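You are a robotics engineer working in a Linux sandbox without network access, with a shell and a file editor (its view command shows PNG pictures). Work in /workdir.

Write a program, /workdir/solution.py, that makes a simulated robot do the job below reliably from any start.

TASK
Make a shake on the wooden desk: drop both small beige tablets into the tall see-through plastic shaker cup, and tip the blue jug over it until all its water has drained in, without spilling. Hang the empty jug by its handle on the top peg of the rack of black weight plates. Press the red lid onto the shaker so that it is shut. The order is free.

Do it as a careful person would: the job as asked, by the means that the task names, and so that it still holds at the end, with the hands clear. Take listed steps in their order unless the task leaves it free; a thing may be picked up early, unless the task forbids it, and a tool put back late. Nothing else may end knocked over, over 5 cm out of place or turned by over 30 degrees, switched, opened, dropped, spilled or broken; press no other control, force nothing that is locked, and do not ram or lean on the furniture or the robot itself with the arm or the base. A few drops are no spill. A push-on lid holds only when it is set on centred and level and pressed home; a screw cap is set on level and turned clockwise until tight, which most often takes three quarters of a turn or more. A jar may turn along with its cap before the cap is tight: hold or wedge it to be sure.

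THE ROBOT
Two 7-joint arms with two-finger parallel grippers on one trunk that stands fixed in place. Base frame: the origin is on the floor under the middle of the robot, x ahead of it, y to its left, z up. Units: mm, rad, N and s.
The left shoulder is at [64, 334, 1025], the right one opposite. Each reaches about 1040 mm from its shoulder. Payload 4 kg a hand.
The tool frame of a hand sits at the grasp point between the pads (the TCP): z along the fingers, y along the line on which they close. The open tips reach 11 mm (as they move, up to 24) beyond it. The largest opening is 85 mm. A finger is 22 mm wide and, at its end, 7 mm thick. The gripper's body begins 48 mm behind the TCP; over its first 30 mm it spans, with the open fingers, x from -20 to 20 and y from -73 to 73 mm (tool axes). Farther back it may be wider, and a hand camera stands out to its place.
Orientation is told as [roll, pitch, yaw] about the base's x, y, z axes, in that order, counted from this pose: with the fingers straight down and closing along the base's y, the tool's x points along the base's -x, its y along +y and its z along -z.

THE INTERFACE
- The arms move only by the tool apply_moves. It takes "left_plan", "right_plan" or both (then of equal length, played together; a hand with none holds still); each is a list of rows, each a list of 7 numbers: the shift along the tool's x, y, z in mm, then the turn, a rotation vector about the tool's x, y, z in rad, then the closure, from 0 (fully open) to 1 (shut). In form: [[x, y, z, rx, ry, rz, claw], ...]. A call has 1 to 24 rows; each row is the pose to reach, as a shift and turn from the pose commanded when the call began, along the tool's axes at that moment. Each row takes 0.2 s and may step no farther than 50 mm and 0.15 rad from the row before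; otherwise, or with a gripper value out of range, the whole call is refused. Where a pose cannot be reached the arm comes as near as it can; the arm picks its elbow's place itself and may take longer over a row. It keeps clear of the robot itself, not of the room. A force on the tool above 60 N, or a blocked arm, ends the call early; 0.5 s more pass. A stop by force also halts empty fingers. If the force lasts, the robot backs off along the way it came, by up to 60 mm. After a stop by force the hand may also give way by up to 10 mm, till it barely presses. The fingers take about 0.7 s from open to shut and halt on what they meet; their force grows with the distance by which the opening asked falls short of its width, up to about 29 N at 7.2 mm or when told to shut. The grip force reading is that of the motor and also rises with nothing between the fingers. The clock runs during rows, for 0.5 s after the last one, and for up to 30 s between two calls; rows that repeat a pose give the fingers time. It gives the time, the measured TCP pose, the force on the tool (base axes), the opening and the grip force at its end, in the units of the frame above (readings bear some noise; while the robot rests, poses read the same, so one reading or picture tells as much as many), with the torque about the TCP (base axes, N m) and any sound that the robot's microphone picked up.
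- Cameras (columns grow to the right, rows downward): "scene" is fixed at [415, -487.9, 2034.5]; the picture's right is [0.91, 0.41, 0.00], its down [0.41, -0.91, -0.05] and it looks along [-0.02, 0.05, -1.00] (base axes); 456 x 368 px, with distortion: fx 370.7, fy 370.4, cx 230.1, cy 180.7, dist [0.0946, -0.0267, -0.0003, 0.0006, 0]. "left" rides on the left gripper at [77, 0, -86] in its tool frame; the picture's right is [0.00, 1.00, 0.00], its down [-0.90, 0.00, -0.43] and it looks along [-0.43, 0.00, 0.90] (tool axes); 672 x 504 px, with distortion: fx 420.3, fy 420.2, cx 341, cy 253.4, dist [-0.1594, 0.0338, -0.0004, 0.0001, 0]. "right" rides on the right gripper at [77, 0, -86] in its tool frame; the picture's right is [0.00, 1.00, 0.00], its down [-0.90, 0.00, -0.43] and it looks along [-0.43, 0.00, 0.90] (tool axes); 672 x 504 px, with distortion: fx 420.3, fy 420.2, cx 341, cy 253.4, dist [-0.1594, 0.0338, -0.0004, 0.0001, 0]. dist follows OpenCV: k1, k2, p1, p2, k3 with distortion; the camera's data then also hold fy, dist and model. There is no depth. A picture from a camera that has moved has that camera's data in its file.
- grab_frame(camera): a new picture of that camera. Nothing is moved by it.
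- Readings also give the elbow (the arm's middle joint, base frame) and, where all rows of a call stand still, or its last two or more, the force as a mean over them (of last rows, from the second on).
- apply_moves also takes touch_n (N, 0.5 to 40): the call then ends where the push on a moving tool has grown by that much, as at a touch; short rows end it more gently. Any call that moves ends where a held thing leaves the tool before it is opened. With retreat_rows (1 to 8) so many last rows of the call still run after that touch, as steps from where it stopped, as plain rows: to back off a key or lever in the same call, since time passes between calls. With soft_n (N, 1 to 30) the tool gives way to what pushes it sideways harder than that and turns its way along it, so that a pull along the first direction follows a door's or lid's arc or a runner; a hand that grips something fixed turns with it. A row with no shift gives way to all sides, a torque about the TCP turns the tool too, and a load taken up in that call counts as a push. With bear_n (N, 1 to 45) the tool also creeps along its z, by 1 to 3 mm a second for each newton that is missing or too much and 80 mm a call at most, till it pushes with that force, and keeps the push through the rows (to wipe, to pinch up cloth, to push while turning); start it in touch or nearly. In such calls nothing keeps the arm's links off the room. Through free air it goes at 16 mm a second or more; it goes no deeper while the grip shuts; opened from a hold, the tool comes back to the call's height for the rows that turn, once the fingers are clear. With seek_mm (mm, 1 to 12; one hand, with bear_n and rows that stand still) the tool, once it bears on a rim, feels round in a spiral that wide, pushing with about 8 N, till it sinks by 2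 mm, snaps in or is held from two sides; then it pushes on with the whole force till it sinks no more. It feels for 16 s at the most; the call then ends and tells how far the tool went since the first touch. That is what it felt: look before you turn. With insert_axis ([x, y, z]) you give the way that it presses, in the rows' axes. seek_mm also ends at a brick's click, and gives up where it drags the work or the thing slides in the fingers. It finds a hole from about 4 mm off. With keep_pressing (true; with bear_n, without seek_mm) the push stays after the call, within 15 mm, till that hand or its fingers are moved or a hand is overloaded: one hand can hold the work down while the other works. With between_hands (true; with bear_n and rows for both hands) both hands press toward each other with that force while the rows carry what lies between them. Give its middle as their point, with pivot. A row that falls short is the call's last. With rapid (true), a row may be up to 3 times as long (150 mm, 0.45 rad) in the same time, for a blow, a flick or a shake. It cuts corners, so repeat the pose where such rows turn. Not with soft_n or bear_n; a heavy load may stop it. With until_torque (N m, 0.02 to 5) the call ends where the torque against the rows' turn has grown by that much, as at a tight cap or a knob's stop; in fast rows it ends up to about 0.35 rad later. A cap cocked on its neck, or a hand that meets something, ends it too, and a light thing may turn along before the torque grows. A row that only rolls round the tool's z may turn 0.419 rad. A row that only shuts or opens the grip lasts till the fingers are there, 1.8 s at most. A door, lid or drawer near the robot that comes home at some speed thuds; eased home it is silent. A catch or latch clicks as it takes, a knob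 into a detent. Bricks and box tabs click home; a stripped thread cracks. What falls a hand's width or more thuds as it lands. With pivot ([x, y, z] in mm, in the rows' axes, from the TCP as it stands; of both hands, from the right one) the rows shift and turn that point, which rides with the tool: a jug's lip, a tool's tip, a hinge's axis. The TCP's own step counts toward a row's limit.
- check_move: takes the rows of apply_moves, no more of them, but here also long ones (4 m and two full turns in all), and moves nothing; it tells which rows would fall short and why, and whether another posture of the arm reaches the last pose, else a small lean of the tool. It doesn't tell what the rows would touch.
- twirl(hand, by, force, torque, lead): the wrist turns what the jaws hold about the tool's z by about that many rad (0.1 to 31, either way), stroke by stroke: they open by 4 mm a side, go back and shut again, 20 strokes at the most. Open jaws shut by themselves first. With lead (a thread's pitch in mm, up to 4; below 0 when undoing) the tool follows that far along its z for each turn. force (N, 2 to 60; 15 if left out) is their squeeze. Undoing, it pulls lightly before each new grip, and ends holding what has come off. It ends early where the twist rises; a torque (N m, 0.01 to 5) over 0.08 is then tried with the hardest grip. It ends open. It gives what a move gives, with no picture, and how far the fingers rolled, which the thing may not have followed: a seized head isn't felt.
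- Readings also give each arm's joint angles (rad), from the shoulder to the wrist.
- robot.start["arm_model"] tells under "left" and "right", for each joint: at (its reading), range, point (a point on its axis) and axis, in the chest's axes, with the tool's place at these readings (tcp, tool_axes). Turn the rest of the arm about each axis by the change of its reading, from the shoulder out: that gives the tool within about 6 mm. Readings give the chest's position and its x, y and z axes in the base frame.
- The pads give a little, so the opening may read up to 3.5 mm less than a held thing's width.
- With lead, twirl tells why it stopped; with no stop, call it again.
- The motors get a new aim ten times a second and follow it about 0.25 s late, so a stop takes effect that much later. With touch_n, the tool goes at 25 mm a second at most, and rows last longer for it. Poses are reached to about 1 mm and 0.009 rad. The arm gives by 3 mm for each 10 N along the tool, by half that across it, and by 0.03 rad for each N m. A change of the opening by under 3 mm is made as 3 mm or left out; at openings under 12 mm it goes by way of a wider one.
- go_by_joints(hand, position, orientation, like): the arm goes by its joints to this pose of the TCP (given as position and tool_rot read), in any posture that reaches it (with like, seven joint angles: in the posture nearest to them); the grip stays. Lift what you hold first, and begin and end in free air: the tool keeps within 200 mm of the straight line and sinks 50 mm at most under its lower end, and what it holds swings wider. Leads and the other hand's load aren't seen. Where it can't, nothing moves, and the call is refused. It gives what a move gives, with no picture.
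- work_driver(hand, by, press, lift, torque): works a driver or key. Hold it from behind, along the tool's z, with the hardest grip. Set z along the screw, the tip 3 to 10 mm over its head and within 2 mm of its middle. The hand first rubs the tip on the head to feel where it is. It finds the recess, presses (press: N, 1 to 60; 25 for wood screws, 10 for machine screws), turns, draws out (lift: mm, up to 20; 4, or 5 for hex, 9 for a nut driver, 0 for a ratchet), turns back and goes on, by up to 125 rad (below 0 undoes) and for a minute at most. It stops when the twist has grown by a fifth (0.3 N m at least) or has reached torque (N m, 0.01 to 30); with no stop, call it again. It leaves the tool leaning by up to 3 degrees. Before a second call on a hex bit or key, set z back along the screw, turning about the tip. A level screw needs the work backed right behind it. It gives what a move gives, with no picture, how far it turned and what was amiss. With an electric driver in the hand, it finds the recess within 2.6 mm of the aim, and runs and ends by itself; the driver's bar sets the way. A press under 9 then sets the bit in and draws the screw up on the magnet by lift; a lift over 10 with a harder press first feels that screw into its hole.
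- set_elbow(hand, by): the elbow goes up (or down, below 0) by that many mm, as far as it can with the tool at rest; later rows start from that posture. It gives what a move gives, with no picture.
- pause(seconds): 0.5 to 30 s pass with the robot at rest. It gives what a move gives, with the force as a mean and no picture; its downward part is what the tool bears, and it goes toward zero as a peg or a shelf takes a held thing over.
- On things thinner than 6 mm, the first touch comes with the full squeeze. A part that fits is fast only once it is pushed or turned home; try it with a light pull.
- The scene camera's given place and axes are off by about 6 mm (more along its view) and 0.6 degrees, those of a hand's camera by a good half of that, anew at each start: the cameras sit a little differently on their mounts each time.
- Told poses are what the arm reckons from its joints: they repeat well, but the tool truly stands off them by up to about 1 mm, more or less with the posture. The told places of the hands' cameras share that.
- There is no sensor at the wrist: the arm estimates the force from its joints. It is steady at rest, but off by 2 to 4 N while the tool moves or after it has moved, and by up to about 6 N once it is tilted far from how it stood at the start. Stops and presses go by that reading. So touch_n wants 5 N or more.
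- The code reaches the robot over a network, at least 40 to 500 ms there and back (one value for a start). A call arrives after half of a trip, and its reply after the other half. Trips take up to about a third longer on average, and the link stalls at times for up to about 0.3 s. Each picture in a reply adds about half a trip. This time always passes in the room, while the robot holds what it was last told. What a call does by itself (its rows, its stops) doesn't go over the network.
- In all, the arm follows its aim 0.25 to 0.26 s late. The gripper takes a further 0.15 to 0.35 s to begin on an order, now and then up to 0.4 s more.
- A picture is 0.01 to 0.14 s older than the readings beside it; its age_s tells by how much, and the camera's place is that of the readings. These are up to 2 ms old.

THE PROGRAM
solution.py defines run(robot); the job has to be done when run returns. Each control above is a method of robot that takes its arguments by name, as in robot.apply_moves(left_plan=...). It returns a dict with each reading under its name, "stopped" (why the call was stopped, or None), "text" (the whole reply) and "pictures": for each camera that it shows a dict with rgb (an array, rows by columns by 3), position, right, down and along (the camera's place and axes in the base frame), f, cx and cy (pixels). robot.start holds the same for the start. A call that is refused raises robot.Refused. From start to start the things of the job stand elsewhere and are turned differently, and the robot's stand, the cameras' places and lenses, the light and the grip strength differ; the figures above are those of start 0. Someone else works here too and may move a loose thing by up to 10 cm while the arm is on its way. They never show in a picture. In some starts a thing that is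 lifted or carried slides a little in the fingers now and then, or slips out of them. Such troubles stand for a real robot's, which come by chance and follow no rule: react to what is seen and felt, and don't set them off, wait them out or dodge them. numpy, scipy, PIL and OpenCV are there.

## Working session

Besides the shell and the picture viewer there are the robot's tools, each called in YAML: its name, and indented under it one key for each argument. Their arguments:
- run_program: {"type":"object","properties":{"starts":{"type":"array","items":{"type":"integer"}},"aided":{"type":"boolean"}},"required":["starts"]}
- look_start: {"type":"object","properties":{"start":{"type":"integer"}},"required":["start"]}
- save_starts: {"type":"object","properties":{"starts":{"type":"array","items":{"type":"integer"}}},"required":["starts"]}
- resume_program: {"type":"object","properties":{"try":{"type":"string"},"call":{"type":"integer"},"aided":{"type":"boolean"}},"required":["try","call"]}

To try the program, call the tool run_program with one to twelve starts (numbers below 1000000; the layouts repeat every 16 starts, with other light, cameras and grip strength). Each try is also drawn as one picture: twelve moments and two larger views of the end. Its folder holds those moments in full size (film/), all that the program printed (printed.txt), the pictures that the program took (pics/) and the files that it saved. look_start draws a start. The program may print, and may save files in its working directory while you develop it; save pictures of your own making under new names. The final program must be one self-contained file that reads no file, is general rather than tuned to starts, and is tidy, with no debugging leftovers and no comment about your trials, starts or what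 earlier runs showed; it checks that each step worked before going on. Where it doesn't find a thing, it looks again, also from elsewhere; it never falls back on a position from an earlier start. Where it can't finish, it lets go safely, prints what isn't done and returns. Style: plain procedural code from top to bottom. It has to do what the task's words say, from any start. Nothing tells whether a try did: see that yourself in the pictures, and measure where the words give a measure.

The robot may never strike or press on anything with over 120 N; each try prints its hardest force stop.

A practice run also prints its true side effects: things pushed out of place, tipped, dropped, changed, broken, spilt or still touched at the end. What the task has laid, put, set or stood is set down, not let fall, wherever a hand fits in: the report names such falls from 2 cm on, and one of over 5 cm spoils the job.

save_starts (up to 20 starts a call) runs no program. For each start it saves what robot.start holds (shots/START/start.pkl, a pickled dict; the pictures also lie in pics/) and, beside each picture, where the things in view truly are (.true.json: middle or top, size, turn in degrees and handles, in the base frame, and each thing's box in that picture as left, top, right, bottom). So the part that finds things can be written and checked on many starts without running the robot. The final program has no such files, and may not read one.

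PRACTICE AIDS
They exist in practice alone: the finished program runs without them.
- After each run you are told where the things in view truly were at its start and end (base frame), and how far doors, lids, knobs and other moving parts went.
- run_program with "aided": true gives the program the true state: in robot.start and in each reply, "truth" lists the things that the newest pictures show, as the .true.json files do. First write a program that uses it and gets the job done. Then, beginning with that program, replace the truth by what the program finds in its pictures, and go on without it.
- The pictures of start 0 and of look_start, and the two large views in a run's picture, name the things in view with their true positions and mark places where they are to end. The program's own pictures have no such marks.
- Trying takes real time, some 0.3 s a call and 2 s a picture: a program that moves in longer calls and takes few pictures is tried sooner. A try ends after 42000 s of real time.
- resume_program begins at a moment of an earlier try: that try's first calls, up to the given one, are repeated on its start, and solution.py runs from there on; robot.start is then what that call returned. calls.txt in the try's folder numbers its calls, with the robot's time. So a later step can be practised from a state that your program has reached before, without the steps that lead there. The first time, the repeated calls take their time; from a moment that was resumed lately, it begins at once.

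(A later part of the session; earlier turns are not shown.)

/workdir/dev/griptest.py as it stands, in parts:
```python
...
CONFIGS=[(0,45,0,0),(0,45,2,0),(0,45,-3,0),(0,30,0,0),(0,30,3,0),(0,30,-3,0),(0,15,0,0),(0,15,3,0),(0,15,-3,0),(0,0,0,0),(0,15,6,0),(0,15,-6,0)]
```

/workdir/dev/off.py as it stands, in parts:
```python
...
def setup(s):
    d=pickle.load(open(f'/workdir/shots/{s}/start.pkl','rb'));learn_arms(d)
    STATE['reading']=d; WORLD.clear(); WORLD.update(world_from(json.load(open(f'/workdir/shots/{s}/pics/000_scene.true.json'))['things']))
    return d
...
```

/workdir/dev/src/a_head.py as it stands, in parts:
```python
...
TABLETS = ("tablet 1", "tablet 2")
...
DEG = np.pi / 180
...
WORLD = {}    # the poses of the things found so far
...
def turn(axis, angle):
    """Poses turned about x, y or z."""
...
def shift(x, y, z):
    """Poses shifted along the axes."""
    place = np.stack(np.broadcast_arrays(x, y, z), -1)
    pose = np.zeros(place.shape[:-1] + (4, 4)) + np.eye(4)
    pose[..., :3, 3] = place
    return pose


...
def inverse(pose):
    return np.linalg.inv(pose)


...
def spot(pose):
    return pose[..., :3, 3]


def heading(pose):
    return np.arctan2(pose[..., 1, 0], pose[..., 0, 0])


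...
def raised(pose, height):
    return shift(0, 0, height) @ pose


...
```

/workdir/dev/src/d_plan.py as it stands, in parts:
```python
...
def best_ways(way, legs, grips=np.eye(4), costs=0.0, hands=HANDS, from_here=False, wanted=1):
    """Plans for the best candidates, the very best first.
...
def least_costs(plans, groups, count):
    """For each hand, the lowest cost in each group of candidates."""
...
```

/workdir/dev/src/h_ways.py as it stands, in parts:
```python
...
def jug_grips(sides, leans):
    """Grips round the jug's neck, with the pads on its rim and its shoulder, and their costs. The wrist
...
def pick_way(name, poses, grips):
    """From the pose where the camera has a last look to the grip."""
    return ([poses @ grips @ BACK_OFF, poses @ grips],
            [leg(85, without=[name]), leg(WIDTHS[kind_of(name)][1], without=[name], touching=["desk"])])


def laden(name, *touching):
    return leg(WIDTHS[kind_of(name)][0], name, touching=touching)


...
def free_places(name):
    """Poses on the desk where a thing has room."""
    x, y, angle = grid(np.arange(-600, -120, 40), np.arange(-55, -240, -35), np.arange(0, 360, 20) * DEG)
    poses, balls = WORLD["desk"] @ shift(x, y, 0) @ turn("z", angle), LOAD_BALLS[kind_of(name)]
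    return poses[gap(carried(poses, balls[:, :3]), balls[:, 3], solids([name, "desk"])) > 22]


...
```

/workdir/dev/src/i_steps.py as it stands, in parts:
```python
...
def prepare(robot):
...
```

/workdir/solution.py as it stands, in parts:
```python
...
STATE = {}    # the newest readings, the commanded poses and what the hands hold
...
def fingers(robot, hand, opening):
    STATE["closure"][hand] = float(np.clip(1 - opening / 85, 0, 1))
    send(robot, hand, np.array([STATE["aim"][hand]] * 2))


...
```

```bash
cd /workdir; cat dev/src/i_steps.py
```

```text
# ---------------------------------------------------------------- taking up and setting down

def holds(hand, name):
    return abs(opening_now(hand) - WIDTHS[kind_of(name)][0]) < 7 and STATE["reading"][hand + "_grip_force"] > 0.7


def close_on(robot, hand, name, grip):
    """From the last look to the grip. Where that fails, the hand comes back open."""
    (_, opening, squeeze), target = WIDTHS[kind_of(name)], WORLD[name] @ grip
    STATE["closure"][hand] = 1 - opening / 85
    move(robot, hand, [target @ BACK_OFF], 10)
    for back in (35, 0):
        if not (glide(robot, hand, [target @ shift(0, 0, -back)], 8, touch_n=8) and in_place(look(robot, hand), name)):
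            break
    else:
        fingers(robot, hand, squeeze)
        if holds(hand, name):
            STATE["held"][hand], STATE["first grip"] = (name, grip), grip
            STATE["standing"].remove(name)
            return True
        fingers(robot, hand, opening)
    move(robot, hand, [target @ BACK_OFF], 10)
    return False


def take(robot, name, plans_for):
    """Go to a thing, look at it from close by and grip it. Where it is not as it was, plan anew."""
    for _ in range(5):
        search(robot, [name, "cup"])
        plan, planned = first_of(plans_for(), f"take the {name}"), WORLD[name]
        hand = plan["hand"]
        begin(robot, plan)
        seen = name in refresh(look(robot, hand))
        if seen and apart(planned, WORLD[name]) < 12 and abs(wrap(heading(planned) - heading(WORLD[name]))) < 0.15:
            if close_on(robot, hand, name, plan["grip"]):
                return plan
            seen = name in refresh(look(robot, hand))
        withdraw(robot, hand)
        if not seen:
            del WORLD[name]
        STATE["doubt"] += 0.7
    raise Trouble(f"the {name} could not be gripped")


def let_go(robot, hand):
    name, grip = STATE["held"].pop(hand)
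    WORLD[name] = tool_now(hand) @ inverse(grip)
    fingers(robot, hand, WIDTHS[kind_of(name)][1])


def set_down(robot, hand, place):
    """Lower the load from just over a place until the desk bears it, and leave it there."""
    name, grip = STATE["held"][hand]
    for height in (35, 20):
        move(robot, hand, [raised(place, height) @ grip], 10, 0.05)
        if name not in TABLETS:
            grip = measure_grip(look(robot, hand))
    if glide(robot, hand, [raised(place, 6) @ grip], 4, touch_n=7):
        glide(robot, hand, [raised(place, -8) @ grip], 1.2, touch_n=6)
    if spot(tool_now(hand) @ inverse(grip))[2] > DESK_HEIGHT + 9:
        move(robot, hand, [raised(place, 35) @ grip], 10, 0.05)
        raise Trouble(f"something lies where the {name} was to stand")
    let_go(robot, hand)
    STATE["standing"].add(name)
    WORLD[name] = place
    move(robot, hand, [STATE["aim"][hand] @ BACK_OFF], 10)
    refresh(look(robot, hand))


def put_down(robot, hand, places, costs):
    name, grip = STATE["held"][hand]
    plan = bring(robot, hand, *standing_way(name, grip, places), costs, f"set the {name} down")
    set_down(robot, hand, places[plan["index"]])


def carry_jug(robot, plan, count):
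    """Lift the jug that was just gripped, see how it hangs, and follow so many keys of the plan."""
    hand, keys = plan["hand"], plan["way"][2:] @ inverse(plan["grip"])
    move(robot, hand, [raised(STATE["aim"][hand], 20)], 6)
    move(robot, hand, keys[:count] @ firm_grip(look(robot, hand)), *GENTLY)
    return keys


def take_jug(robot, plans_for, stand_plans):
    """Take up the jug for its next step. Where it stands badly for that, it is first stood otherwise."""
    for _ in range(4):
        search(robot, ["jug", "cup"])
        if plans_for():
            break
        stands = free_places("jug")
        costs = rated_stands(stands, stand_plans)
        plan = take(robot, "jug", lambda: shift_plans(stands, costs))
        set_down(robot, plan["hand"], carry_jug(robot, plan, 4)[4])
    return take(robot, "jug", plans_for)


def sight_cup(robot, hand):
    """See the shaker past the load, if need be from farther back. Tells how far it was moved."""
    planned = WORLD["cup"]
    if "cup" in refresh(look(robot, hand)):
        return apart(planned, WORLD["cup"])
    withdraw(robot, hand)
    if "cup" in refresh(look(robot, hand)):
        return np.inf
    STATE["missed"].add("cup")
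    raise Trouble("the shaker is not where it was")


def over_cup(robot, hand, way_for, aim):
    """Bring the load over the shaker, as that stands now. Returns the rest of the way."""
    for _ in range(4):
        planned = WORLD["cup"]
        plan = bring(robot, hand, *way_for(), aim)
        if sight_cup(robot, hand) < 12:
            return dict(plan, way=shift(*(spot(WORLD["cup"]) - spot(planned))) @ plan["way"])
        STATE["doubt"] += 0.7
    raise Trouble("the shaker does not stay in place")


# ---------------------------------------------------------------- the steps of the job

def drop_tablet(robot, name):
    def mind_tablet():
        if not holds(hand, name):
            raise Trouble("it slipped out of the fingers")

    plan = take(robot, name, lambda: tablet_plans(name))
    hand = plan["hand"]
    move(robot, hand, [STATE["aim"][hand] @ BACK_OFF], 15)
    mind_tablet()
    back, above, over = over_cup(robot, hand, lambda: drop_way(plan["grip"]), "the shaker")["way"]
    mind_tablet()
    move(robot, hand, [above], 15)
    move(robot, hand, [over], 8, touch_n=8)
    mind_tablet()
    let_go(robot, hand)
    del WORLD[name]
    move(robot, hand, [above, back], 15)
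    STATE["standing"].add(name)
    if name in refresh(look(robot, hand)):
        raise Trouble("it lies beside the shaker")
    STATE["standing"].remove(name)
    return True


def tilt_of(hand):
    return np.arccos(min((tool_now(hand) @ inverse(STATE["held"][hand][1]))[2, 2], 1)) / DEG


def tip(robot, hand, bearing):
    """Tip the jug stage by stage, each time minding how it now sits in the fingers, and right it again.
    Returns the tilt at which it was left to drain."""
    less = np.array([0, 4, 8, 12])
    try:
        for stage in POUR_STAGES[1:, 0]:
            view, planned = look(robot, hand), WORLD["cup"]
            grip = firm_grip(view)
            if stage < 40 and "cup" in refresh(view) and apart(planned, WORLD["cup"]) > 10:
                raise Trouble("the shaker was moved")
            goals = pouring(bearing, stage - less) @ grip
            for plan in best_ways([goals], [laden("jug", "cup")], grip, 3.0 * less, [hand], True):
                move(robot, hand, plan["way"], 10, 0.035)
        robot.pause(seconds=2.5)
        measure_grip(look(robot, hand))
        return tilt_of(hand)
    finally:
        if holds(hand, "jug"):
            tilts = [tilt for tilt in POUR_STAGES[::-1, 0] if tilt < tilt_of(hand) - 3] or [0]
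            glide(robot, hand, raised(pouring(bearing, np.array(tilts)), 10) @ STATE["held"][hand][1], *GENTLY)


def pour(robot):
    plan = take_jug(robot, lambda: pour_plans(WORLD["jug"][None], WIDEST_SWING),
                    lambda stands: pour_plans(stands, 0.5, 60))
    hand = plan["hand"]
    bearing = heading(carry_jug(robot, plan, 3)[2])
    for _ in range(3):
        if sight_cup(robot, hand) < 12:
            break
        grip, swing = STATE["held"][hand][1], np.arange(-180, 181, 15) * DEG
        jug = STATE["aim"][hand] @ inverse(grip)
        way = first_of(best_ways(*pour_way(jug, grip, swing), grip, 0.0, [hand], True), "the shaker")["way"]
        move(robot, hand, way[:3], *GENTLY)
        bearing = heading(way[2] @ inverse(grip))
    else:
        raise Trouble("the shaker does not stay in place")
    if tip(robot, hand, bearing) < DRAINING_TILT:
        raise Trouble("the jug could not be tipped far enough")
    grip = measure_grip(look(robot, hand))
    STATE["done"].add("pour")
    stands = free_places("jug")
    reached = best_ways(*standing_way("jug", grip, stands), grip, 0.0, [hand], wanted=len(stands))
    stands = stands[[plan["index"] for plan in reached]]
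    put_down(robot, hand, stands, rated_stands(stands, lambda stands: hang_plans(stands, 100)))
    return True


def thread(robot, hand, attitude, depth):
    """Slide the handle over the peg and lower it till the peg bears it. Where it meets something on
    the way, or nothing below, it is drawn off again."""
    for distance in (-25, -15):
        view = look(robot, hand)
        grip = firm_grip(view)
        rack, share = fit(view, "peg", WORLD["rack"], (3, 1.5, 1.5, 0, 0, 0), covers=past_load(view)["covers"])
        if share > 0.45:
            WORLD["rack"] = rack
        move(robot, hand, [hanging(*attitude, distance) @ grip], 8, 0.05)
    hung = hanging(*attitude, depth) @ grip
    if glide(robot, hand, [hung], 4, touch_n=7):
        if not glide(robot, hand, [raised(hung, -16)], 0.8, touch_n=5) and holds(hand, "jug"):
            return True
        glide(robot, hand, [hung], 4)
    glide(robot, hand, [hanging(*attitude, -45) @ grip], 6)
    return False


def hang(robot):
    plan = take_jug(robot, lambda: hang_plans(WORLD["jug"][None]), lambda stands: hang_plans(stands, 100))
    hand = plan["hand"]
    carry_jug(robot, plan, 1)
    choices, costs = hang_choices()
    plan = bring(robot, hand, *hang_way(STATE["held"][hand][1], choices), costs, "the peg")
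    *attitude, depth = choices[plan["index"]]
    if not any(thread(robot, hand, attitude, depth) for _ in range(3)):
        raise Trouble("the handle did not go onto the peg")
    let_go(robot, hand)
    move(robot, hand, [STATE["aim"][hand] @ BACK_OFF], 8)
    jug, share = fit(look(robot, hand), "jug", WORLD["jug"], (4, 4, 4, 4, 10, 4), (30, 15, 6, 3))
    along, *across = carried(inverse(WORLD["rack"]) @ jug, [JUG_HOLE])[0]
    return share > 0.3 and along > 0 and np.hypot(*across) < 20


def press_lid(robot, hand):
    """Set the lid on centred and level, press it and ease off. Where it has not snapped home, it is lifted off."""
    grip, angles = measure_grip(look(robot, hand)), np.arange(0, 360, 15) * DEG
    plan = over_cup(robot, hand, lambda: (*closing_way(grip, angles), 0.0), "the shaker")
    seat = raised(WORLD["cup"], CUP_HEIGHT) @ turn("z", angles[plan["index"]])
    for height in (30, 10):
        grip = measure_grip(look(robot, hand))
        move(robot, hand, [raised(seat, height) @ grip], 8, 0.04)
    STATE["heard"] = ""
    if not glide(robot, hand, [raised(seat, -8) @ grip], 1.0, touch_n=6):
        down = -STATE["aim"][hand][2, :3]
        for force, rows in ((45, 12), (2, 10)):
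            send(robot, hand, np.array([STATE["aim"][hand]] * rows), bear_n=force, insert_axis=down.tolist())
    if "snap" in STATE["heard"]:
        return True
    glide(robot, hand, [raised(seat, 60) @ grip], 6)
    return False


def close_shaker(robot):
    hand = take(robot, "lid", lid_plans)["hand"]
    move(robot, hand, [raised(STATE["aim"][hand], 80)], 15)
    if not any(press_lid(robot, hand) for _ in range(3)):
        raise Trouble("the lid did not snap home")
    let_go(robot, hand)
    glide(robot, hand, [raised(STATE["aim"][hand], 70)], 10)
    return fit(look(robot, hand), "lid", raised(WORLD["cup"], CUP_HEIGHT), (4, 4, 2, 0, 0, 0), (20, 8, 3))[1] > 0.3


def recover(robot):
    """After a mishap: note what was lost, set down what is still held, and draw the hands back."""
    for hand in HANDS:
        for _ in range(3):
            name, grip = STATE["held"].get(hand, (None, None))
            if name and not holds(hand, name):
                let_go(robot, hand)
                STATE["standing"].add(name)
                STATE["missed"].add(name)
            elif name:
                load = STATE["aim"][hand] @ inverse(grip)
                places = np.array([on_desk(WORLD[name]), *free_places(name)])
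                try:
                    put_down(robot, hand, places, apart(places, load) / 100 + np.abs(wrap(heading(places) - heading(load))))
                except Trouble as trouble:
                    print(trouble)
                    STATE["doubt"] += 2
                    withdraw(robot, hand)
        if not resting(hand):
            withdraw(robot, hand)
    while STATE["missed"]:
        WORLD.pop(STATE["missed"].pop(), None)


def find_rack_closely(robot, views):
    """A close view that shows the plates on the top peg."""
    for distance in (260, 330, 290, 400):
        guess = WORLD["rack"] = find_rack(views)
        views = views + [look_at(robot, carried(guess, [(70, 0, 0)])[0], distance, 50, views[3:], heading(guess) + np.pi)]
        WORLD["rack"], share = fit(views[-1], "plates", guess, (15, 15, 0, 0, 0, 0), (35, 15, 6, 3), placed(guess, PEG))
        if share > 0.4:
            return views[-1]
    raise Trouble("cannot find the rack")


def survey(robot):
    """Find the desk, the rack and the things of the job."""
    pictures = robot.start["pictures"]
    views = [view_of(pictures["scene"])] + [taken(hand, pictures[hand]) for hand in HANDS]
    WORLD["desk"] = find_desk(views)
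    rack_view, near = find_rack_closely(robot, views), [look_at_desk(robot, -200, -100)]
    for x in (-480, -100, -350):
        near = [corrected(view) for view in near + [look_at_desk(robot, x, -100, near[1:])]]
        before, WORLD["desk"] = WORLD["desk"], find_desk(near)
        if apart(before, WORLD["desk"]) < 60:
            break
    else:
        raise Trouble("cannot find the desk's corner")
    guess = shift(*spot(WORLD["rack"])) @ turn("z", heading(WORLD["desk"]))
    WORLD["rack"] = fit(corrected(rack_view), "plates", guess, (6, 6, 0, 0, 0, 0), covers=placed(guess, PEG))[0]
    for view in near:
        refresh(view)
    try:
        search(robot, STATE["standing"], near)
    except Trouble as trouble:
        print(trouble)


def prepare(robot):
    learn_arms(robot.start)
    WORLD.clear()
    STATE.clear()
    STATE.update(reading=robot.start, heard="", held={}, done=set(), missed=set(), doubt=0.0,
                 standing={"cup", "jug", "lid", *TABLETS}, chance=np.random.default_rng(0))
    STATE["aim"] = {hand: tool_now(hand) for hand in HANDS}
    STATE["mount"] = {hand: inverse(tool_now(hand)) @ view_of(robot.start["pictures"][hand])["pose"] for hand in HANDS}
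    STATE["closure"] = {hand: 0.0 for hand in HANDS}
    STATE["offset"] = {hand: (0.35, np.eye(4)) for hand in HANDS}
    STATE["brightest"] = {hand: 0.0 for hand in HANDS}


def attempt(robot, name, step, *arguments):
    """Carry out a step that is still to do. After a mishap it is tried again, a few times."""
    for tries in range(6):
        if name in STATE["done"] or STATE["held"]:
            return
        STATE["doubt"] = max(tries - 1, 0)
        try:
            if step(robot, *arguments):
                STATE["done"].add(name)
            return
        except Trouble as trouble:
            print(f"{name}: {trouble}")
            recover(robot)


def make_shake(robot):
    """A tablet that the jug keeps the hand from is left till the jug is gone."""
    survey(robot)
    for name in TABLETS:
        if name in WORLD and "cup" in WORLD and tablet_plans(name):
            attempt(robot, name, drop_tablet, name)
    attempt(robot, "pour", pour)
    if "pour" in STATE["done"]:
        attempt(robot, "hang", hang)
    for name in TABLETS:
        attempt(robot, name, drop_tablet, name)
    if STATE["done"] >= {"pour", *TABLETS}:
        attempt(robot, "lid", close_shaker)
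    for hand in HANDS:
        rest(robot, hand)


def run(robot):
    prepare(robot)
    try:
        make_shake(robot)
    except (Trouble, robot.Refused) as trouble:
        print(trouble)
        recover(robot)
    for name, words in JOB.items():
        if name not in STATE["done"]:
            print(f"not done: {words}")
```

```bash
cd /workdir; cat dev/griptest.py; echo -------; cat dev/hooks.py; echo -------; cat dev/mock.py; echo ------; cat dev/off.py; echo -----; cat dev/ed.py; cat runs/016_start39/printed.txt | grep -v "apply r\|apply l" | tail -30
```

```text
def seen_truth(robot,h):
    look(robot,h); return truth_poses().get('jug')
def jug_pose(t): return shift(*t['centre'][:2],780)@turn('z',t['yaw']*DEG)@shift(-18.5,0,0)
def make_shake(robot):
    peg=[x for x in robot.start['truth'] if 'peg' in x['name']][0]
    F=shift(*peg['top'])@turn('z',(peg['yaw']+90)*DEG)
    WORLD['desk']=F@shift(190,-518,-352); WORLD['rack']=F@shift(-75,0,-12.5)
    for h in HANDS: taken(h,robot.start['pictures'][h])
    refresh(look_at_desk(robot,-400,-100)); search(robot,['cup','jug'])
    def ways(jug,g):
        up=raised(jug,150)@shift(0,0,60)
        tl=[up@turn('y',-a*DEG)@shift(0,0,-60)@g for a in (0,35,45,50,54,57)]
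        w,l=pick_way('jug',jug,g); return w+tl,l+[laden('jug','desk',*TABLETS)]+[laden('jug')]*5
    stands=free_places('jug'); G=jug_grips([0],[0,15,30,45])[0]; tot=0
    for g in G: tot=tot+least_costs(best_ways(*ways(stands,g),g,0.,['right'],wanted=300),range(len(stands)),len(stands))['right']
    print('stands',np.isfinite(tot).sum(),tot.min()); costs=np.minimum(tot,60)
    plan = take(robot, "jug", lambda: shift_plans(stands, costs)); place=carry_jug(robot, plan, 4)[4]
    set_down(robot, plan["hand"], place)
    for side,lean,dz,dx in CONFIGS:
        g=shift(dx,0,dz)@jug_grips([side],[lean])[0][0]
        P=best_ways(*ways(WORLD['jug'],g),g,0.,['right'])
        if not P: print('CONFIG',side,lean,dz,dx,'no way'); continue
        begin(robot,P[0]); h='right'; refresh(look(robot,h))
        move(robot,h,[WORLD['jug']@g@shift(0,0,-25)],15)
        J=fit(look(robot,h),'jug',WORLD['jug'],(2,2,1.5,0,0,3))[0]; print('   fitted',spot(inverse(WORLD['jug'])@J))
        move(robot,h,[J@g],8); fingers(robot,h,0); STATE['held'][h]='jug',g; STATE['standing'].discard('jug')
        op=opening_now(h); out=[]
        for a,key in zip((0,35,45,50,54,57),ways(J,g)[0][2:]):
            move(robot,h,[key],15,0.05)
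            if a in (0,45,54,57):
                t=seen_truth(robot,h); out.append((a,t['tilt'],opening_now(h),np.round(STATE['reading'][h+'_moment'],2).tolist()))
                if a-t['tilt']>8: break
        print('CONFIG',side,lean,dz,dx,op,STATE['reading'][h+'_grip_force'],out)
        for _ in range(2):
            g=measure_grip(look(robot,h)); move(robot,h,[raised(place,100)@g],15,0.06)
        set_down(robot,h,place)
CONFIGS=[(0,45,0,0),(0,45,2,0),(0,45,-3,0),(0,30,0,0),(0,30,3,0),(0,30,-3,0),(0,15,0,0),(0,15,3,0),(0,15,-3,0),(0,0,0,0),(0,15,6,0),(0,15,-6,0)]
-------


# ======== development hooks (not part of the program)
import pickle,time,re,traceback
np.set_printoptions(precision=1,suppress=True,linewidth=220)
SNAP={}
class Abort(BaseException): pass
class Spy:
    def __init__(s,r): s.r=r; s.n=0; s.start=r.start; s.Refused=r.Refused; s.last=[]; s.t=0; s.see(r.start)
    def see(s,g):
        if g.get('truth'): s.last=g['truth']
    def __getattr__(s,k):
        def f(**a):
            s.n+=1
            if s.t>800: raise Abort()
            try: g=getattr(s.r,k)(**a)
            except s.Refused as e:
                print(f'#{s.n} {k} REFUSED {e}'); raise
            s.see(g); s.t=g.get('time_s',s.t)
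            h=a.get('hand') or ('left' if 'left_plan' in a else 'right' if 'right_plan' in a else None)
            heard=' '.join(l.strip() for l in g['text'].split('\n') if 'heard' in l)
            if k=='apply_moves' or g.get('stopped') or heard:
                h=h or 'right'; q=np.array(g[h+'_joint angles'])
                print(f"#{s.n} {s.t:.1f} {k[:5]} {h[0]} rows{len(a.get(h+'_plan',[]))} {'touch' if 'touch_n' in a else 'bear' if 'bear_n' in a else ''} desk{carried(inverse(WORLD['desk']),[g[h+'_position']])[0]} op{g[h+'_opening']}/{g[h+'_grip_force']} F{np.array(g[h+'_force'])} slack{joint_slack(h,q):.2f}",(g.get('stopped') or '')[:110],heard)
            return g
        return f
SPY=[None]
def truth_poses():
    W={'tablet':[]}
    for t in SPY[0].last:
        if 'centre' not in t: continue
        if t['name']=='shaker cup': W['cup']=t
        if t['name']=='milk jug': W['jug']=t
        if t['name']=='shaker lid': W['lid']=t
        if t['name']=='whey tablet': W['tablet'].append(t)
    return W
def hook(n,after=None,before=None):
    f=globals()[n]
    def g(*a,**k):
        b=before(*a,**k) if before else None
        r=f(*a,**k)
        if after: after(r,b,*a,**k)
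        return r
    globals()[n]=g
def _look(v,b,robot,cam):
    SNAP[SPY[0].n]=dict(cam=cam,world=dict(WORLD),held=dict(STATE['held']),standing=set(STATE['standing']),done=set(STATE['done']),pose=v['pose'],tool=v.get('tool'),covers=v['covers'],offset=dict(STATE['offset']),opening=opening_now(cam),truth=truth_poses(),aim=dict(STATE['aim']),closure=dict(STATE['closure']),mount=STATE['mount'])
    pickle.dump(SNAP,open('snap.pkl','wb'))
    T=truth_poses(); n=STATE['held'].get(cam,[0])[0]; j=T.get(n) if n in('jug','lid') else None
    print(f'#{SPY[0].n} look {cam}','%.2f'%STATE['offset'][cam][0],spot(STATE['offset'][cam][1]),(n,j['centre'],j['yaw'],j['tilt']) if j else '')
def _refresh(r,old,v):
    T=truth_poses(); o=[]
    for n in sorted(r):
        p=WORLD[n]; e=''
        if n in('cup','lid') and n in T: e=spot(p)[:2]-T[n]['centre'][:2]
        if n=='jug' and n in T: e=np.append(carried(p,[(18.5,0,0)])[0,:2]-T[n]['centre'][:2],wrap(heading(p)-T[n]['yaw']*DEG)/DEG)
        if n in TABLETS and T['tablet']: e=min((spot(p)[:2]-t['centre'][:2] for t in T['tablet']),key=np.linalg.norm)
        m=apart(p,old[n]) if n in old else -1
        o.append(f"{n} {spot(inverse(WORLD['desk'])@p)[:2]} {'err'+str(e) if len(e) else ''} {'MOVED' if m>14 else 'moved'}{m:.1f}")
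    print('    seen:',' | '.join(o),'  scores',SC); SC.clear()
SC=[]
def _sure(r,b,found,least): SC.append(round(float(max([s for s,_ in found],default=0)),2))
def _grip(g,old,v):
    d=inverse(g)@old; print('    grip change',spot(d),rotvec_of(d)/DEG,'tilt %.1f'%tilt_of(v['hand']),FS); FS.clear()
FS=[]; INP=[0]
def _fit(r,b,view,kind,guess,*a,**k):
    if 'pivot' in k: FS.append(round(float(r[1]),2))
    elif traceback.extract_stack()[-3].name in('in_place','thread','hang','close_shaker','survey','find_rack_closely'): print('      fit',kind,'%.2f'%r[1],spot(inverse(guess)@r[0]),rotvec_of(inverse(guess)@r[0])/DEG)
def desc(g):
    z=-g[:3,2]; return '%d/%d'%(round(np.arctan2(g[0,1],-g[1,1])/DEG+180)%360,round(np.arccos(min(z[2],1))/DEG))
hook('look',_look); hook('refresh',_refresh,lambda v:dict(WORLD)); hook('measure_grip',_grip,lambda v:STATE['held'][v['hand']][1]); hook('fit',_fit); hook('surest',_sure)
hook('begin',None,lambda robot,p:print('  begin',p['hand'],desc(p['grip']),'cost %.1f'%p['cost']))
hook('bring',lambda p,b,*a:print('  brought',a[-1],'cost %.1f'%p['cost'],p['index']))
for _n in ('survey','drop_tablet','pour','hang','close_shaker','recover','set_down','tip','take','withdraw','thread','press_lid'):
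    hook(_n,None,lambda *a,_n=_n:print('=====' if _n in('survey','drop_tablet','pour','hang','close_shaker','recover') else '  --',_n,[x for x in a if isinstance(x,str)],'t=%.0f'%SPY[0].t))
_run=run
def run(robot):
    SPY[0]=Spy(robot); SNAP.clear(); t=time.process_time()
    try: _run(SPY[0])
    except BaseException: print(traceback.format_exc())
    print('END',sorted(STATE['done']),'t=%.0f'%SPY[0].t,'calls',SPY[0].n,'pics',len(SNAP),'cpu %.0f'%(time.process_time()-t))
-------
"""Kinematic dry run with perfect vision: python3 dev/mock.py starts... [-p seed]"""
exec(open('/workdir/dev/off.py').read())
TRUE={}; LOG=[]
class Mock:
    class Refused(Exception): pass
    def __init__(s,d):
        s.start=d; s.r={k:v for k,v in d.items() if k!='pictures'}; s.t=0; s.mingap=99
    def put(s,h,q):
        T=forward(h,q)[0]; s.r=dict(s.r); s.r[h+'_joint angles']=q; s.r[h+'_position']=spot(T); s.r[h+'_tool_rot']=Rotation.from_matrix((T@DOWN)[:3,:3]).as_euler('xyz'); s.r['stopped']=None
    def go_by_joints(s,hand,position,orientation,like):
        s.t+=1.2+np.abs(np.array(like)-s.r[hand+'_joint angles']).max()*1.5; s.put(hand,np.array(like)); return s.r
    def pause(s,seconds): s.t+=seconds; return s.r
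    def apply_moves(s,left_plan=None,right_plan=None,**o):
        h='left' if left_plan else 'right'; rows=np.array(left_plan or right_plan); assert len(rows)<=24
        st=np.diff(np.vstack([np.zeros(6),rows[:,:6]]),axis=0); assert np.linalg.norm(st[:,:3],axis=1).max()<50 and np.linalg.norm(st[:,3:],axis=1).max()<.15,st
        q=np.array(s.r[h+'_joint angles']); A=STATE['aim'][h]; s.t+=0.2*len(rows)+0.8; stop=None
        for r in rows:
            T=A@pose_of(r[:3],r[3:6]); q2,sh=track(h,q,T)
            if sh>3 or joint_slack(h,q2)<0: stop='short'; break
            q=q2
            if h in STATE['held'] and 'touch_n' in o:
                n,g=STATE['held'][h]; P=T@inverse(g)
                if P[2,3]<779 or (n=='lid' and P[2,3]<780+CUP_HEIGHT and apart(P,TRUE['cup'])<160) or (n=='jug' and apart(P,WORLD['rack'])<150 and carried(P,[JUG_HOLE])[0,2]<PEG_HEIGHT-6): stop='touch'; break
        s.put(h,q); s.r['stopped']=stop; op=85*(1-rows[-1,6]); s.r[h+'_grip_force']=5*(op<28); s.r['text']='heard: snap'*('bear_n' in o)
        if op<5: op=WIDTHS[kind_of(min([n for n in TRUE if n not in('desk','rack','cup')],key=lambda n:apart(TRUE[n],T)) if h not in STATE['held'] else STATE['held'][h][0])][0]
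        s.r[h+'_opening']=op
        if h in STATE['held']: TRUE[STATE['held'][h][0]]=T@inverse(STATE['held'][h][1])
        return s.r
def look(robot,h): robot.t+=.4; return dict(hand=h,tool=tool_now(h),pose=tool_now(h)@CAM)
def refresh(v):
    S={n for n in STATE['standing'] if TRUE[n][2,3]<850}
    for n in S: WORLD[n]=on_desk(TRUE[n])
    return S
def measure_grip(v): return STATE['held'][v['hand']][1]
def fit(v,k,g,*a,**o): return g,1.0
def past_load(v): return dict(covers=[])
def in_place(v,n): return True
def survey(robot):
    WORLD['desk'],WORLD['rack']=TRUE['desk'],TRUE['rack']
    look_at(robot, carried(WORLD["rack"], [(70, 0, 0)])[0], 260, 50, toward=heading(WORLD["rack"]) + np.pi)
    [look_at(robot, carried(WORLD["desk"], [(x, -100, 50)])[0], 370) for x in (-200, -480)]
    refresh(None)
def desc(g):
    z=-g[:3,2]; return '%d/%d'%(round(np.arctan2(g[0,1],-g[1,1])/DEG+180)%360,round(np.arccos(min(z[2],1))/DEG))
def wrapf(n,after):
    f=globals()[n]
    def g(*a,**k):
        t=time.time(); r=f(*a,**k); LOG.append(after(a,r)+'(%.0fs)'%(time.time()-t)*(time.time()-t>8)); return r
    globals()[n]=g
wrapf('take',lambda a,r:f"{a[1][0]}{r['hand'][0].upper()}{desc(r['grip'])}:{r['cost']:.1f}")
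wrapf('bring',lambda a,r:f">{a[-1].split()[-1]}:{r['cost']:.1f}")
wrapf('set_down',lambda a,r:'set%s'%spot(inverse(WORLD['desk'])@a[2])[:2].round().astype(int))
wrapf('tip',lambda a,r:'tip%.0f'%r)
def truth_of(s,seed=None):
    d=setup(s); W=dict(WORLD); a,b=W.pop('tablets'); W['tablet 1'],W['tablet 2']=a,b
    for n in ('cup','lid',*TABLETS): W[n]=shift(*spot(W[n]))@turn('z',heading(W['desk']))
    if seed:
        rng=np.random.default_rng(seed*100+s); WORLD.clear(); WORLD.update(W)
        for n in ('jug','cup','lid',*TABLETS):
            for _ in range(50):
                P=shift(*rng.uniform(-70,70,2),0)@W[n]@turn('z',rng.uniform(-3.14,3.14)*(n=='jug'))
                B=LOAD_BALLS.get(kind_of(n),np.array([(0,0,37,37.)]))
                if gap(carried(P,B[:,:3]),B[:,3],solids([n,'desk']))>15 and (inverse(W['desk'])@P)[1,3]<-30 and (inverse(W['desk'])@P)[0,3]<-20: W[n]=WORLD[n]=P; break
    return d,W
if __name__=='__main__':
    a=sys.argv[1:]; seed=None
    if '-p' in a: seed=int(a[-1]); a=a[:-2]
    for s in map(int,a):
        d,W=truth_of(s,seed); TRUE.clear(); TRUE.update(W); LOG.clear(); R=Mock(d); t=time.time()
        try: run(R)
        except Trouble as e: LOG.append('FAIL '+str(e))
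        print(s,len(STATE['done']),'sim %.0f cpu %.0f'%(R.t,time.time()-t),' '.join(LOG),flush=True)
------
import pickle,json,sys,time,glob
for f in sorted(glob.glob('/workdir/dev/src/*.py')): exec(compile(open(f).read(),f,'exec'))
np.set_printoptions(precision=2,suppress=True,linewidth=180)
def world_from(things):
    W={}
    peg=[x for x in things if 'peg' in x['name']][0]
    F=shift(*peg['top'])@turn('z',(peg['yaw']+90)*DEG)
    W['desk']=F@shift(190,-518,-352); W['rack']=F@shift(-75,0,-12.5)
    W['lid']=W['desk']@shift(-557,-221,0);W['tablets']=[]
    for t in things:
        if t['name']=='shaker cup': W['cup']=shift(*t['centre'][:2],780)
        if t['name']=='milk jug': W['jug']=shift(*t['centre'][:2],780)@turn('z',t['yaw']*DEG)@shift(-18.5,0,0)
        if t['name']=='whey tablet': W['tablets'].append(shift(*t['centre'][:2],780))
    return W
def setup(s):
    d=pickle.load(open(f'/workdir/shots/{s}/start.pkl','rb'));learn_arms(d)
    STATE['reading']=d; WORLD.clear(); WORLD.update(world_from(json.load(open(f'/workdir/shots/{s}/pics/000_scene.true.json'))['things']))
    return d
def loadv(f):
    c=json.load(open(f[:-4]+'.json')); c['rgb']=cv2.imread(f)[...,::-1].copy(); return view_of(c)
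CAM=np.eye(4); CAM[:3,:3]=np.transpose([[0,1,0],[-0.9,0,-0.43],[-0.43,0,0.9]]); CAM[:3,3]=[77,0,-86]
def draw(v,items,crop=None,k=1,gain=1):
    im=np.clip(np.nan_to_num(v['rgb'])*gain,0,255)[...,::-1].astype(np.uint8)
    x0,y0,x1,y1=crop or (0,0,im.shape[1],im.shape[0])
    M=np.array([[k,0,-k*x0],[0,k,-k*y0]],float)
    im=cv2.warpAffine(im,M,(int((x1-x0)*k),int((y1-y0)*k)),flags=cv2.INTER_CUBIC)
    for pts,col in items:
        for p in (pixels(v,pts) if len(pts) else []):
            u,w=int(round((p[0]-x0)*k)),int(round((p[1]-y0)*k))
            if 0<=u<im.shape[1] and 0<=w<im.shape[0]: im[w:w+2,u:u+2]=col
    return im
def tile(ims,cols,out='/tmp/a.png'):
    H=max(i.shape[0] for i in ims);W=max(i.shape[1] for i in ims)
    ims=[np.pad(i,((0,H-i.shape[0]),(0,W-i.shape[1]),(0,0))) for i in ims]
    while len(ims)%cols: ims.append(ims[0]*0)
    cv2.imwrite(out,np.vstack([np.hstack(ims[i:i+cols]) for i in range(0,len(ims),cols)]))
def placed(pose,pieces): return [carried(pose,p) for p in pieces]
MOUNT={}
for _h in HANDS:
    _d=setup(0); MOUNT[_h]=inverse(tool_now(_h))@view_of(_d['pictures'][_h])['pose']
def runviews(run,h,opens=None,cal=None):
    V={}
    for f in sorted(glob.glob(f'/workdir/runs/{run}/pics/*_{h}.png')):
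        v=loadv(f); v['told']=v['pose']; v['tool']=v['pose']@inverse(MOUNT[h]); V[int(f.split('/')[-1].split('_')[0])]=v
    off,share=camera_offset([V[k] for k in (cal or V)]); print('offset',off,share)
    for k,v in V.items():
        v['pose']=v['tool']@shift(*off)@inverse(v['tool'])@v['told']
        o=(opens or {}).get(k,85); v['covers']=placed(v['tool'],pad_pieces(o)+link_pieces(o))
    return V
def pic(f):
    c=json.load(open(f[:-4]+'.json')); c['rgb']=cv2.imread(f)[...,::-1].copy(); return c
def allviews(run,things=None):
    """all pictures of a run, calibrated, in order; WORLD from truth"""
    s=int(run.split('start')[1]); d=setup(s%16); V={}
    STATE.update(offset={h:(0.35,np.eye(4)) for h in HANDS},brightest={h:0. for h in HANDS},mount=MOUNT,held={})
    for h in HANDS:
        STATE['reading']={h+'_opening':85}
        for f in sorted(glob.glob(f'/workdir/runs/{run}/pics/*_{h}.png')): V[int(f.split('/')[-1].split('_')[0]),h]=taken(h,pic(f))
    return dict(sorted((k,corrected(v)) for k,v in V.items()))
SURVEY=[f'007_start{s}' for s in (16,18,20,21,22,25,27,28)]
def snaps(run):
    """call number -> (view, snapshot); sets up the start"""
    s=int(run.split('start')[1]); setup(s%16)
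    S=pickle.load(open(f'/workdir/runs/{run}/snap.pkl','rb'))
    fs=sorted([f for f in glob.glob(f'/workdir/runs/{run}/pics/*.png') if not f.split('/')[-1].startswith('000')],key=lambda f:int(f.split('/')[-1].split('_')[0]))
    assert len(fs)==len(S),(len(fs),len(S))
    return {k:(f,S[k]) for k,f in zip(sorted(S),fs)}
def snapview(f,s):
    v=loadv(f); v['told']=v['pose']; v.update(pose=s['pose'],tool=s['tool'],covers=s['covers'],hand=s['cam'])
    WORLD.clear(); WORLD.update(s['world']); STATE.update(held=dict(s["held"]),standing=set(s['standing']),done=set(s['done']),offset=dict(s['offset']),mount=s['mount'],aim=dict(s['aim']))
    return v
def replay(run):
    """yields call number, recalibrated view, snapshot"""
    S=snaps(run); s0=next(iter(S.values()))[1]; mount=s0['mount']
    keep=dict(offset={h:(0.35,np.eye(4)) for h in HANDS},brightest={h:0. for h in HANDS},mount=mount)
    def pic(f):
        c=json.load(open(f[:-4]+'.json')); c['rgb']=cv2.imread(f)[...,::-1].copy(); return c
    for h in HANDS:
        STATE.update(keep); STATE['reading']={h+'_opening':85}; taken(h,pic(f'/workdir/runs/{run}/pics/000_{h}.png'))
    for k,(f,s) in S.items():
        old=snapview(f,s); STATE.update(keep); STATE['reading']={s['cam']+'_opening':s['opening']}
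        yield k,taken(s['cam'],pic(f)),s,old
-----
import re
def sub(f,a,b,n=1):
    f='/workdir/dev/src/'+f+'.py' if '.' not in f else f
    s=open(f).read(); assert s.count(a)>=1,(f,a); assert n==0 or s.count(a)==n,(f,a,s.count(a)); open(f,'w').write(s.replace(a,b))
def func(f,name,new):
    f='/workdir/dev/src/'+f+'.py'
    s=open(f).read(); m=re.search(r'^def '+name+r'\(.*?\n(?=\n\n\S|\n*\Z)',s,re.S|re.M); assert m,name
    rest=s[m.end():]
    open(f,'w').write(s[:m.start()]+(new.strip('\n')+'\n'+rest if new.strip() else rest.lstrip('\n')))
      fit jug 0.86 [-1.1 -0.3 -1.6] [0.  0.  0.3]
#13 look right 0.83 [ 5.5 -0.1 -3.6] 
      fit jug 0.85 [-1.1 -0.4 -1.8] [0.  0.  0.2]
#16 look right 0.83 [ 5.5 -0.1 -3.6] ('jug', [830.0, -81.0, 850.0], -108.0, 0)
    grip change [-0.  -0.1  2.2] [ 0.2 -0.3 -0.2] tilt 0.4 [0.81]
  -- set_down ['right'] t=34
#19 look right 0.83 [ 5.5 -0.1 -3.6] ('jug', [775.0, -79.0, 867.0], -95.0, 0)
    grip change [ 0.1 -0.  -0. ] [ 0.2  0.1 -0. ] tilt 0.4 [0.82]
#21 look right 0.83 [ 5.5 -0.1 -3.6] ('jug', [774.0, -79.0, 852.0], -95.0, 0)
    grip change [ 0. -0. -0.] [-0.   0.1  0. ] tilt 0.2 [0.77]
#26 look right 0.83 [ 5.5 -0.1 -3.6] 
    seen: jug [-319.3  -54.7] err[-0.1 -0.8 -0. ] moved0.8 | tablet 1 [-418.6 -114.9] err[-0.2 -1.2] moved0.9   scores [0.29, 0.82, 0.0]
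CONFIG 0 45 0 0 no way
CONFIG 0 45 2 0 no way
CONFIG 0 45 -3 0 no way
CONFIG 0 30 0 0 no way
CONFIG 0 30 3 0 no way
CONFIG 0 30 -3 0 no way
CONFIG 0 15 0 0 no way
CONFIG 0 15 3 0 no way
CONFIG 0 15 -3 0 no way
CONFIG 0 0 0 0 no way
CONFIG 0 15 6 0 no way
CONFIG 0 15 -6 0 no way
not done: dropping the first tablet in
not done: dropping the second tablet in
not done: pouring the water in
not done: hanging the jug up
not done: pressing the lid on
END [] t=46 calls 26 pics 8 cpu 4
```

```bash
cd /workdir; cat > dev/g1.py <<'E'
exec(open('/workdir/dev/off.py').read())
d=setup(7); prepare(type('R',(),{'start':d})); setup(7); WORLD.pop('tablets')
def ways(jug,g):
    up=raised(jug,120)@shift(0,0,60)
    tl=[up@turn('y',-a*DEG)@shift(0,0,-60)@g for a in (0,35,45,50,54,57)]
    w,l=pick_way('jug',jug,g); return w+tl,l+[laden('jug','desk',*TABLETS)]+[laden('jug')]*5
stands=free_places('jug'); print(len(stands))
R={}
for side in (0,20,340,40,320):
  for lean in (0,15,30,45):
    g=jug_grips([side],[lean])[0][0]
    R[side,lean]=c=least_costs(best_ways(*ways(stands,g),g,0.,['right'],wanted=600),range(len(stands)),len(stands))['right']
    print(side,lean,np.isfinite(c).sum(),c.min())
n=sum(np.isfinite(c).astype(int) for c in R.values())
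for i in np.argsort(-n)[:5]: print(n[i],spot(inverse(WORLD['desk'])@stands[i]),heading(inverse(WORLD['desk'])@stands[i])/DEG,[k for k in R if np.isfinite(R[k][i])])
E
OMP_NUM_THREADS=1 python3 dev/g1.py; grep -n "tip\|grip change\|look right.*jug" runs/015_start39/printed.txt | head -40; grep -n "apply r" runs/015_start39/printed.txt | sed -n 1,400p | awk '/op6[0-9]/' | head -24
```

```text
339
0 0 0 inf
0 15 0 inf
0 30 0 inf
0 45 0 inf
20 0 0 inf
20 15 1 4.886631077271244
20 30 1 1.7421795378943237
20 45 4 1.748537020313178
340 0 0 inf
340 15 0 inf
340 30 0 inf
340 45 0 inf
40 0 0 inf
40 15 2 3.3059085459862008
40 30 6 1.6799913276887932
40 45 14 1.6527677732388848
320 0 0 inf
320 15 3 3.5131772251350664
320 30 3 2.5971379724148256
320 45 4 2.6647768530579743
6 [-400.  -55.    0.] 59.99999999999999 [(20, 15), (20, 30), (20, 45), (40, 15), (40, 30), (40, 45)]
3 [-360.  -55.    0.] 59.99999999999999 [(20, 45), (40, 30), (40, 45)]
3 [-400.  -55.    0.] 40.00000000000001 [(40, 15), (40, 30), (40, 45)]
2 [-360.  -90.    0.] 59.99999999999999 [(40, 30), (40, 45)]
2 [-400.  -90.    0.] 40.00000000000001 [(40, 30), (40, 45)]
146:#74 look right 0.87 [ 5.5 -0.1 -3.6] ('jug', [829.0, -80.0, 849.0], -108.0, 0)
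147:    grip change [-1.2 -0.   0.7] [ 0.1 -0.4 -0.2] tilt 0.3 [0.81]
150:#77 look right 0.87 [ 5.5 -0.1 -3.6] ('jug', [677.0, -347.0, 991.0], -94.0, 1)
152:  -- tip ['right'] t=169
153:#78 look right 0.87 [ 5.5 -0.1 -3.6] ('jug', [677.0, -347.0, 991.0], -94.0, 1)
154:    grip change [-1.9 -0.   0.6] [-0.1 -0.4  0.1] tilt 0.3 [0.6]
157:#80 look right 0.87 [ 5.5 -0.1 -3.6] ('jug', [680.0, -319.0, 989.0], -93.0, 11)
158:    grip change [-0.2 -0.   0.1] [-0.1 -0.2  0.1] tilt 11.9 [0.65]
161:#82 look right 0.87 [ 5.5 -0.1 -3.6] ('jug', [680.0, -308.0, 983.0], -93.0, 24)
162:    grip change [-0.2  0.1  0. ] [-0.  -0.3  0.2] tilt 25.3 [0.63]
165:#84 look right 0.87 [ 5.5 -0.1 -3.6] ('jug', [679.0, -309.0, 987.0], -94.0, 36)
166:    grip change [ 0.  -0.1  0. ] [-0.2 -0.4  0.2] tilt 38.3 [0.66]
168:#86 look right 0.87 [ 5.5 -0.1 -3.6] ('jug', [679.0, -309.0, 983.0], -94.0, 47)
169:    grip change [ 0. -0.  0.] [-0.2 -0.2  0.2] tilt 49.1 [0.65]
171:#88 look right 0.87 [ 5.5 -0.1 -3.6] ('jug', [691.0, -289.0, 952.0], -93.0, 24)
183:#94 look right 0.87 [ 5.5 -0.1 -3.6] ('jug', [867.0, -82.0, 858.0], -141.0, 28)
184:    grip change [-0.9  0.3  5.6] [-2.3 29.3 -1. ] tilt 29.3 [0.21, 0.23, 0.3, 0.17, 0.37, 0.16, 0.17, 0.64, 0.24, 0.27, 0.68, 0.2]
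144:#72 158.3 apply r rows2  desk[-286.1  -96.2   87.4] op61.7/21.8 F[-0.5 -0.7  1.4] slack0.97  
145:#73 160.4 apply r rows7  desk[-285.7  -95.3  106.8] op61.7/22.5 F[ 0.8 -0.9 -1.7] slack0.96  
148:#75 164.9 apply r rows19  desk[-366.6 -115.5  251. ] op61.7/20.7 F[ 0.6  0.5 -2.5] slack0.95  
149:#76 169.3 apply r rows19  desk[-584.2 -173.8  250.9] op61.7/20.9 F[-0.7  0.5 -1.2] slack0.66  
156:#79 172.8 apply r rows9  desk[-557.3 -150.   244.6] op61.7/20.6 F[ 0.3 -0.6 -2.4] slack0.79  
160:#81 175.9 apply r rows10  desk[-544.6 -136.8  232.4] op61.7/20.8 F[ 0.4 -0.7 -2.6] slack0.88  
164:#83 179.1 apply r rows10  desk[-541.  -132.7  228.2] op61.7/21.0 F[-0.1 -0.7 -3. ] slack0.91  
167:#85 181.7 apply r rows9  desk[-538.7 -130.2  217.7] op61.7/20.9 F[ 0.5 -0.2 -3.8] slack0.93  
170:#87 184.2 apply r rows9  desk[-534.7 -125.7  207.7] op60.7/19.0 F[ 0.2  0.7 -3.3] slack0.91  
172:#89 188.8 apply r rows18  desk[-580.2 -172.3  263.3] op60.7/19.1 F[-1.6  0.4 -2.2] slack0.63  
177:#90 191.8 apply r rows12  desk[-640.2 -201.3  374. ] op60.7/19.7 F[-0.8 -0.4 -2.2] slack0.31  
178:#91 196.1 apply r rows18  desk[-461.2 -162.9  250.3] op60.7/19.6 F[ 0.  -0.9 -1.5] slack1.12  
179:#92 200.2 apply r rows18  desk[-279.9 -124.8  125.9] op60.7/19.9 F[ 0.   0.  -2.3] slack1.12  
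182:#93 201.6 apply r rows4  desk[-280.1 -124.9  125.9] op60.7/18.9 F[ 0.3  0.  -2.5] slack1.12  
185:#95 205.4 apply r rows14  desk[-282.1 -123.9  116.9] op60.7/19.6 F[ 1.1 -0.3 -3.2] slack0.01  
```

```bash
cd /workdir; python3 - <<'E'
s=open('dev/griptest.py').read()
s=s.replace("up=raised(jug,150)","up=raised(jug,120)").replace("(0,35,45,50,54,57)]","TILTS]").replace("[laden('jug')]*5","[laden('jug')]*(len(TILTS)-1)")
s=s.replace("G=jug_grips([0],[0,15,30,45])[0]","G=jug_grips([20],[15,30,45])[0]")
s=s.replace("for side,lean,dz,dx in CONFIGS:","for side,lean,dz,ask in CONFIGS:").replace("shift(dx,0,dz)","shift(0,0,dz)").replace("dz,dx,","dz,ask,")
s=s.replace("fingers(robot,h,0)","fingers(robot,h,ask)").replace("zip((0,35,45,50,54,57),","zip(TILTS,").replace("if a in (0,45,54,57):","if True:")
s=s.replace(",np.round(STATE['reading'][h+'_moment'],2).tolist()","")
s=s[:s.index('CONFIGS=[')]+"TILTS=(0,20,30,40,48,56)\nCONFIGS=[(20,l,dz,58.5) for dz in (0,-3,2,-6) for l in (45,30,15)]\n"
open('dev/griptest.py','w').write(s)
E
cat dev/src/*.py dev/griptest.py dev/hooks.py | sed 's/s.t>800/s.t>1500/' > solution.py; cat dev/griptest.py | sed -n 10,40p
```

```text
    def ways(jug,g):
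        up=raised(jug,120)@shift(0,0,60)
        tl=[up@turn('y',-a*DEG)@shift(0,0,-60)@g for a in TILTS]
        w,l=pick_way('jug',jug,g); return w+tl,l+[laden('jug','desk',*TABLETS)]+[laden('jug')]*(len(TILTS)-1)
    stands=free_places('jug'); G=jug_grips([20],[15,30,45])[0]; tot=0
    for g in G: tot=tot+least_costs(best_ways(*ways(stands,g),g,0.,['right'],wanted=300),range(len(stands)),len(stands))['right']
    print('stands',np.isfinite(tot).sum(),tot.min()); costs=np.minimum(tot,60)
    plan = take(robot, "jug", lambda: shift_plans(stands, costs)); place=carry_jug(robot, plan, 4)[4]
    set_down(robot, plan["hand"], place)
    for side,lean,dz,ask in CONFIGS:
        g=shift(0,0,dz)@jug_grips([side],[lean])[0][0]
        P=best_ways(*ways(WORLD['jug'],g),g,0.,['right'])
        if not P: print('CONFIG',side,lean,dz,ask,'no way'); continue
        begin(robot,P[0]); h='right'; refresh(look(robot,h))
        move(robot,h,[WORLD['jug']@g@shift(0,0,-25)],15)
        J=fit(look(robot,h),'jug',WORLD['jug'],(2,2,1.5,0,0,3))[0]; print('   fitted',spot(inverse(WORLD['jug'])@J))
        move(robot,h,[J@g],8); fingers(robot,h,ask); STATE['held'][h]='jug',g; STATE['standing'].discard('jug')
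        op=opening_now(h); out=[]
        for a,key in zip(TILTS,ways(J,g)[0][2:]):
            move(robot,h,[key],15,0.05)
            if True:
                t=seen_truth(robot,h); out.append((a,t['tilt'],opening_now(h)))
                if a-t['tilt']>8: break
        print('CONFIG',side,lean,dz,ask,op,STATE['reading'][h+'_grip_force'],out)
        for _ in range(2):
            g=measure_grip(look(robot,h)); move(robot,h,[raised(place,100)@g],15,0.06)
        set_down(robot,h,place)
TILTS=(0,20,30,40,48,56)
CONFIGS=[(20,l,dz,58.5) for dz in (0,-3,2,-6) for l in (45,30,15)]
```

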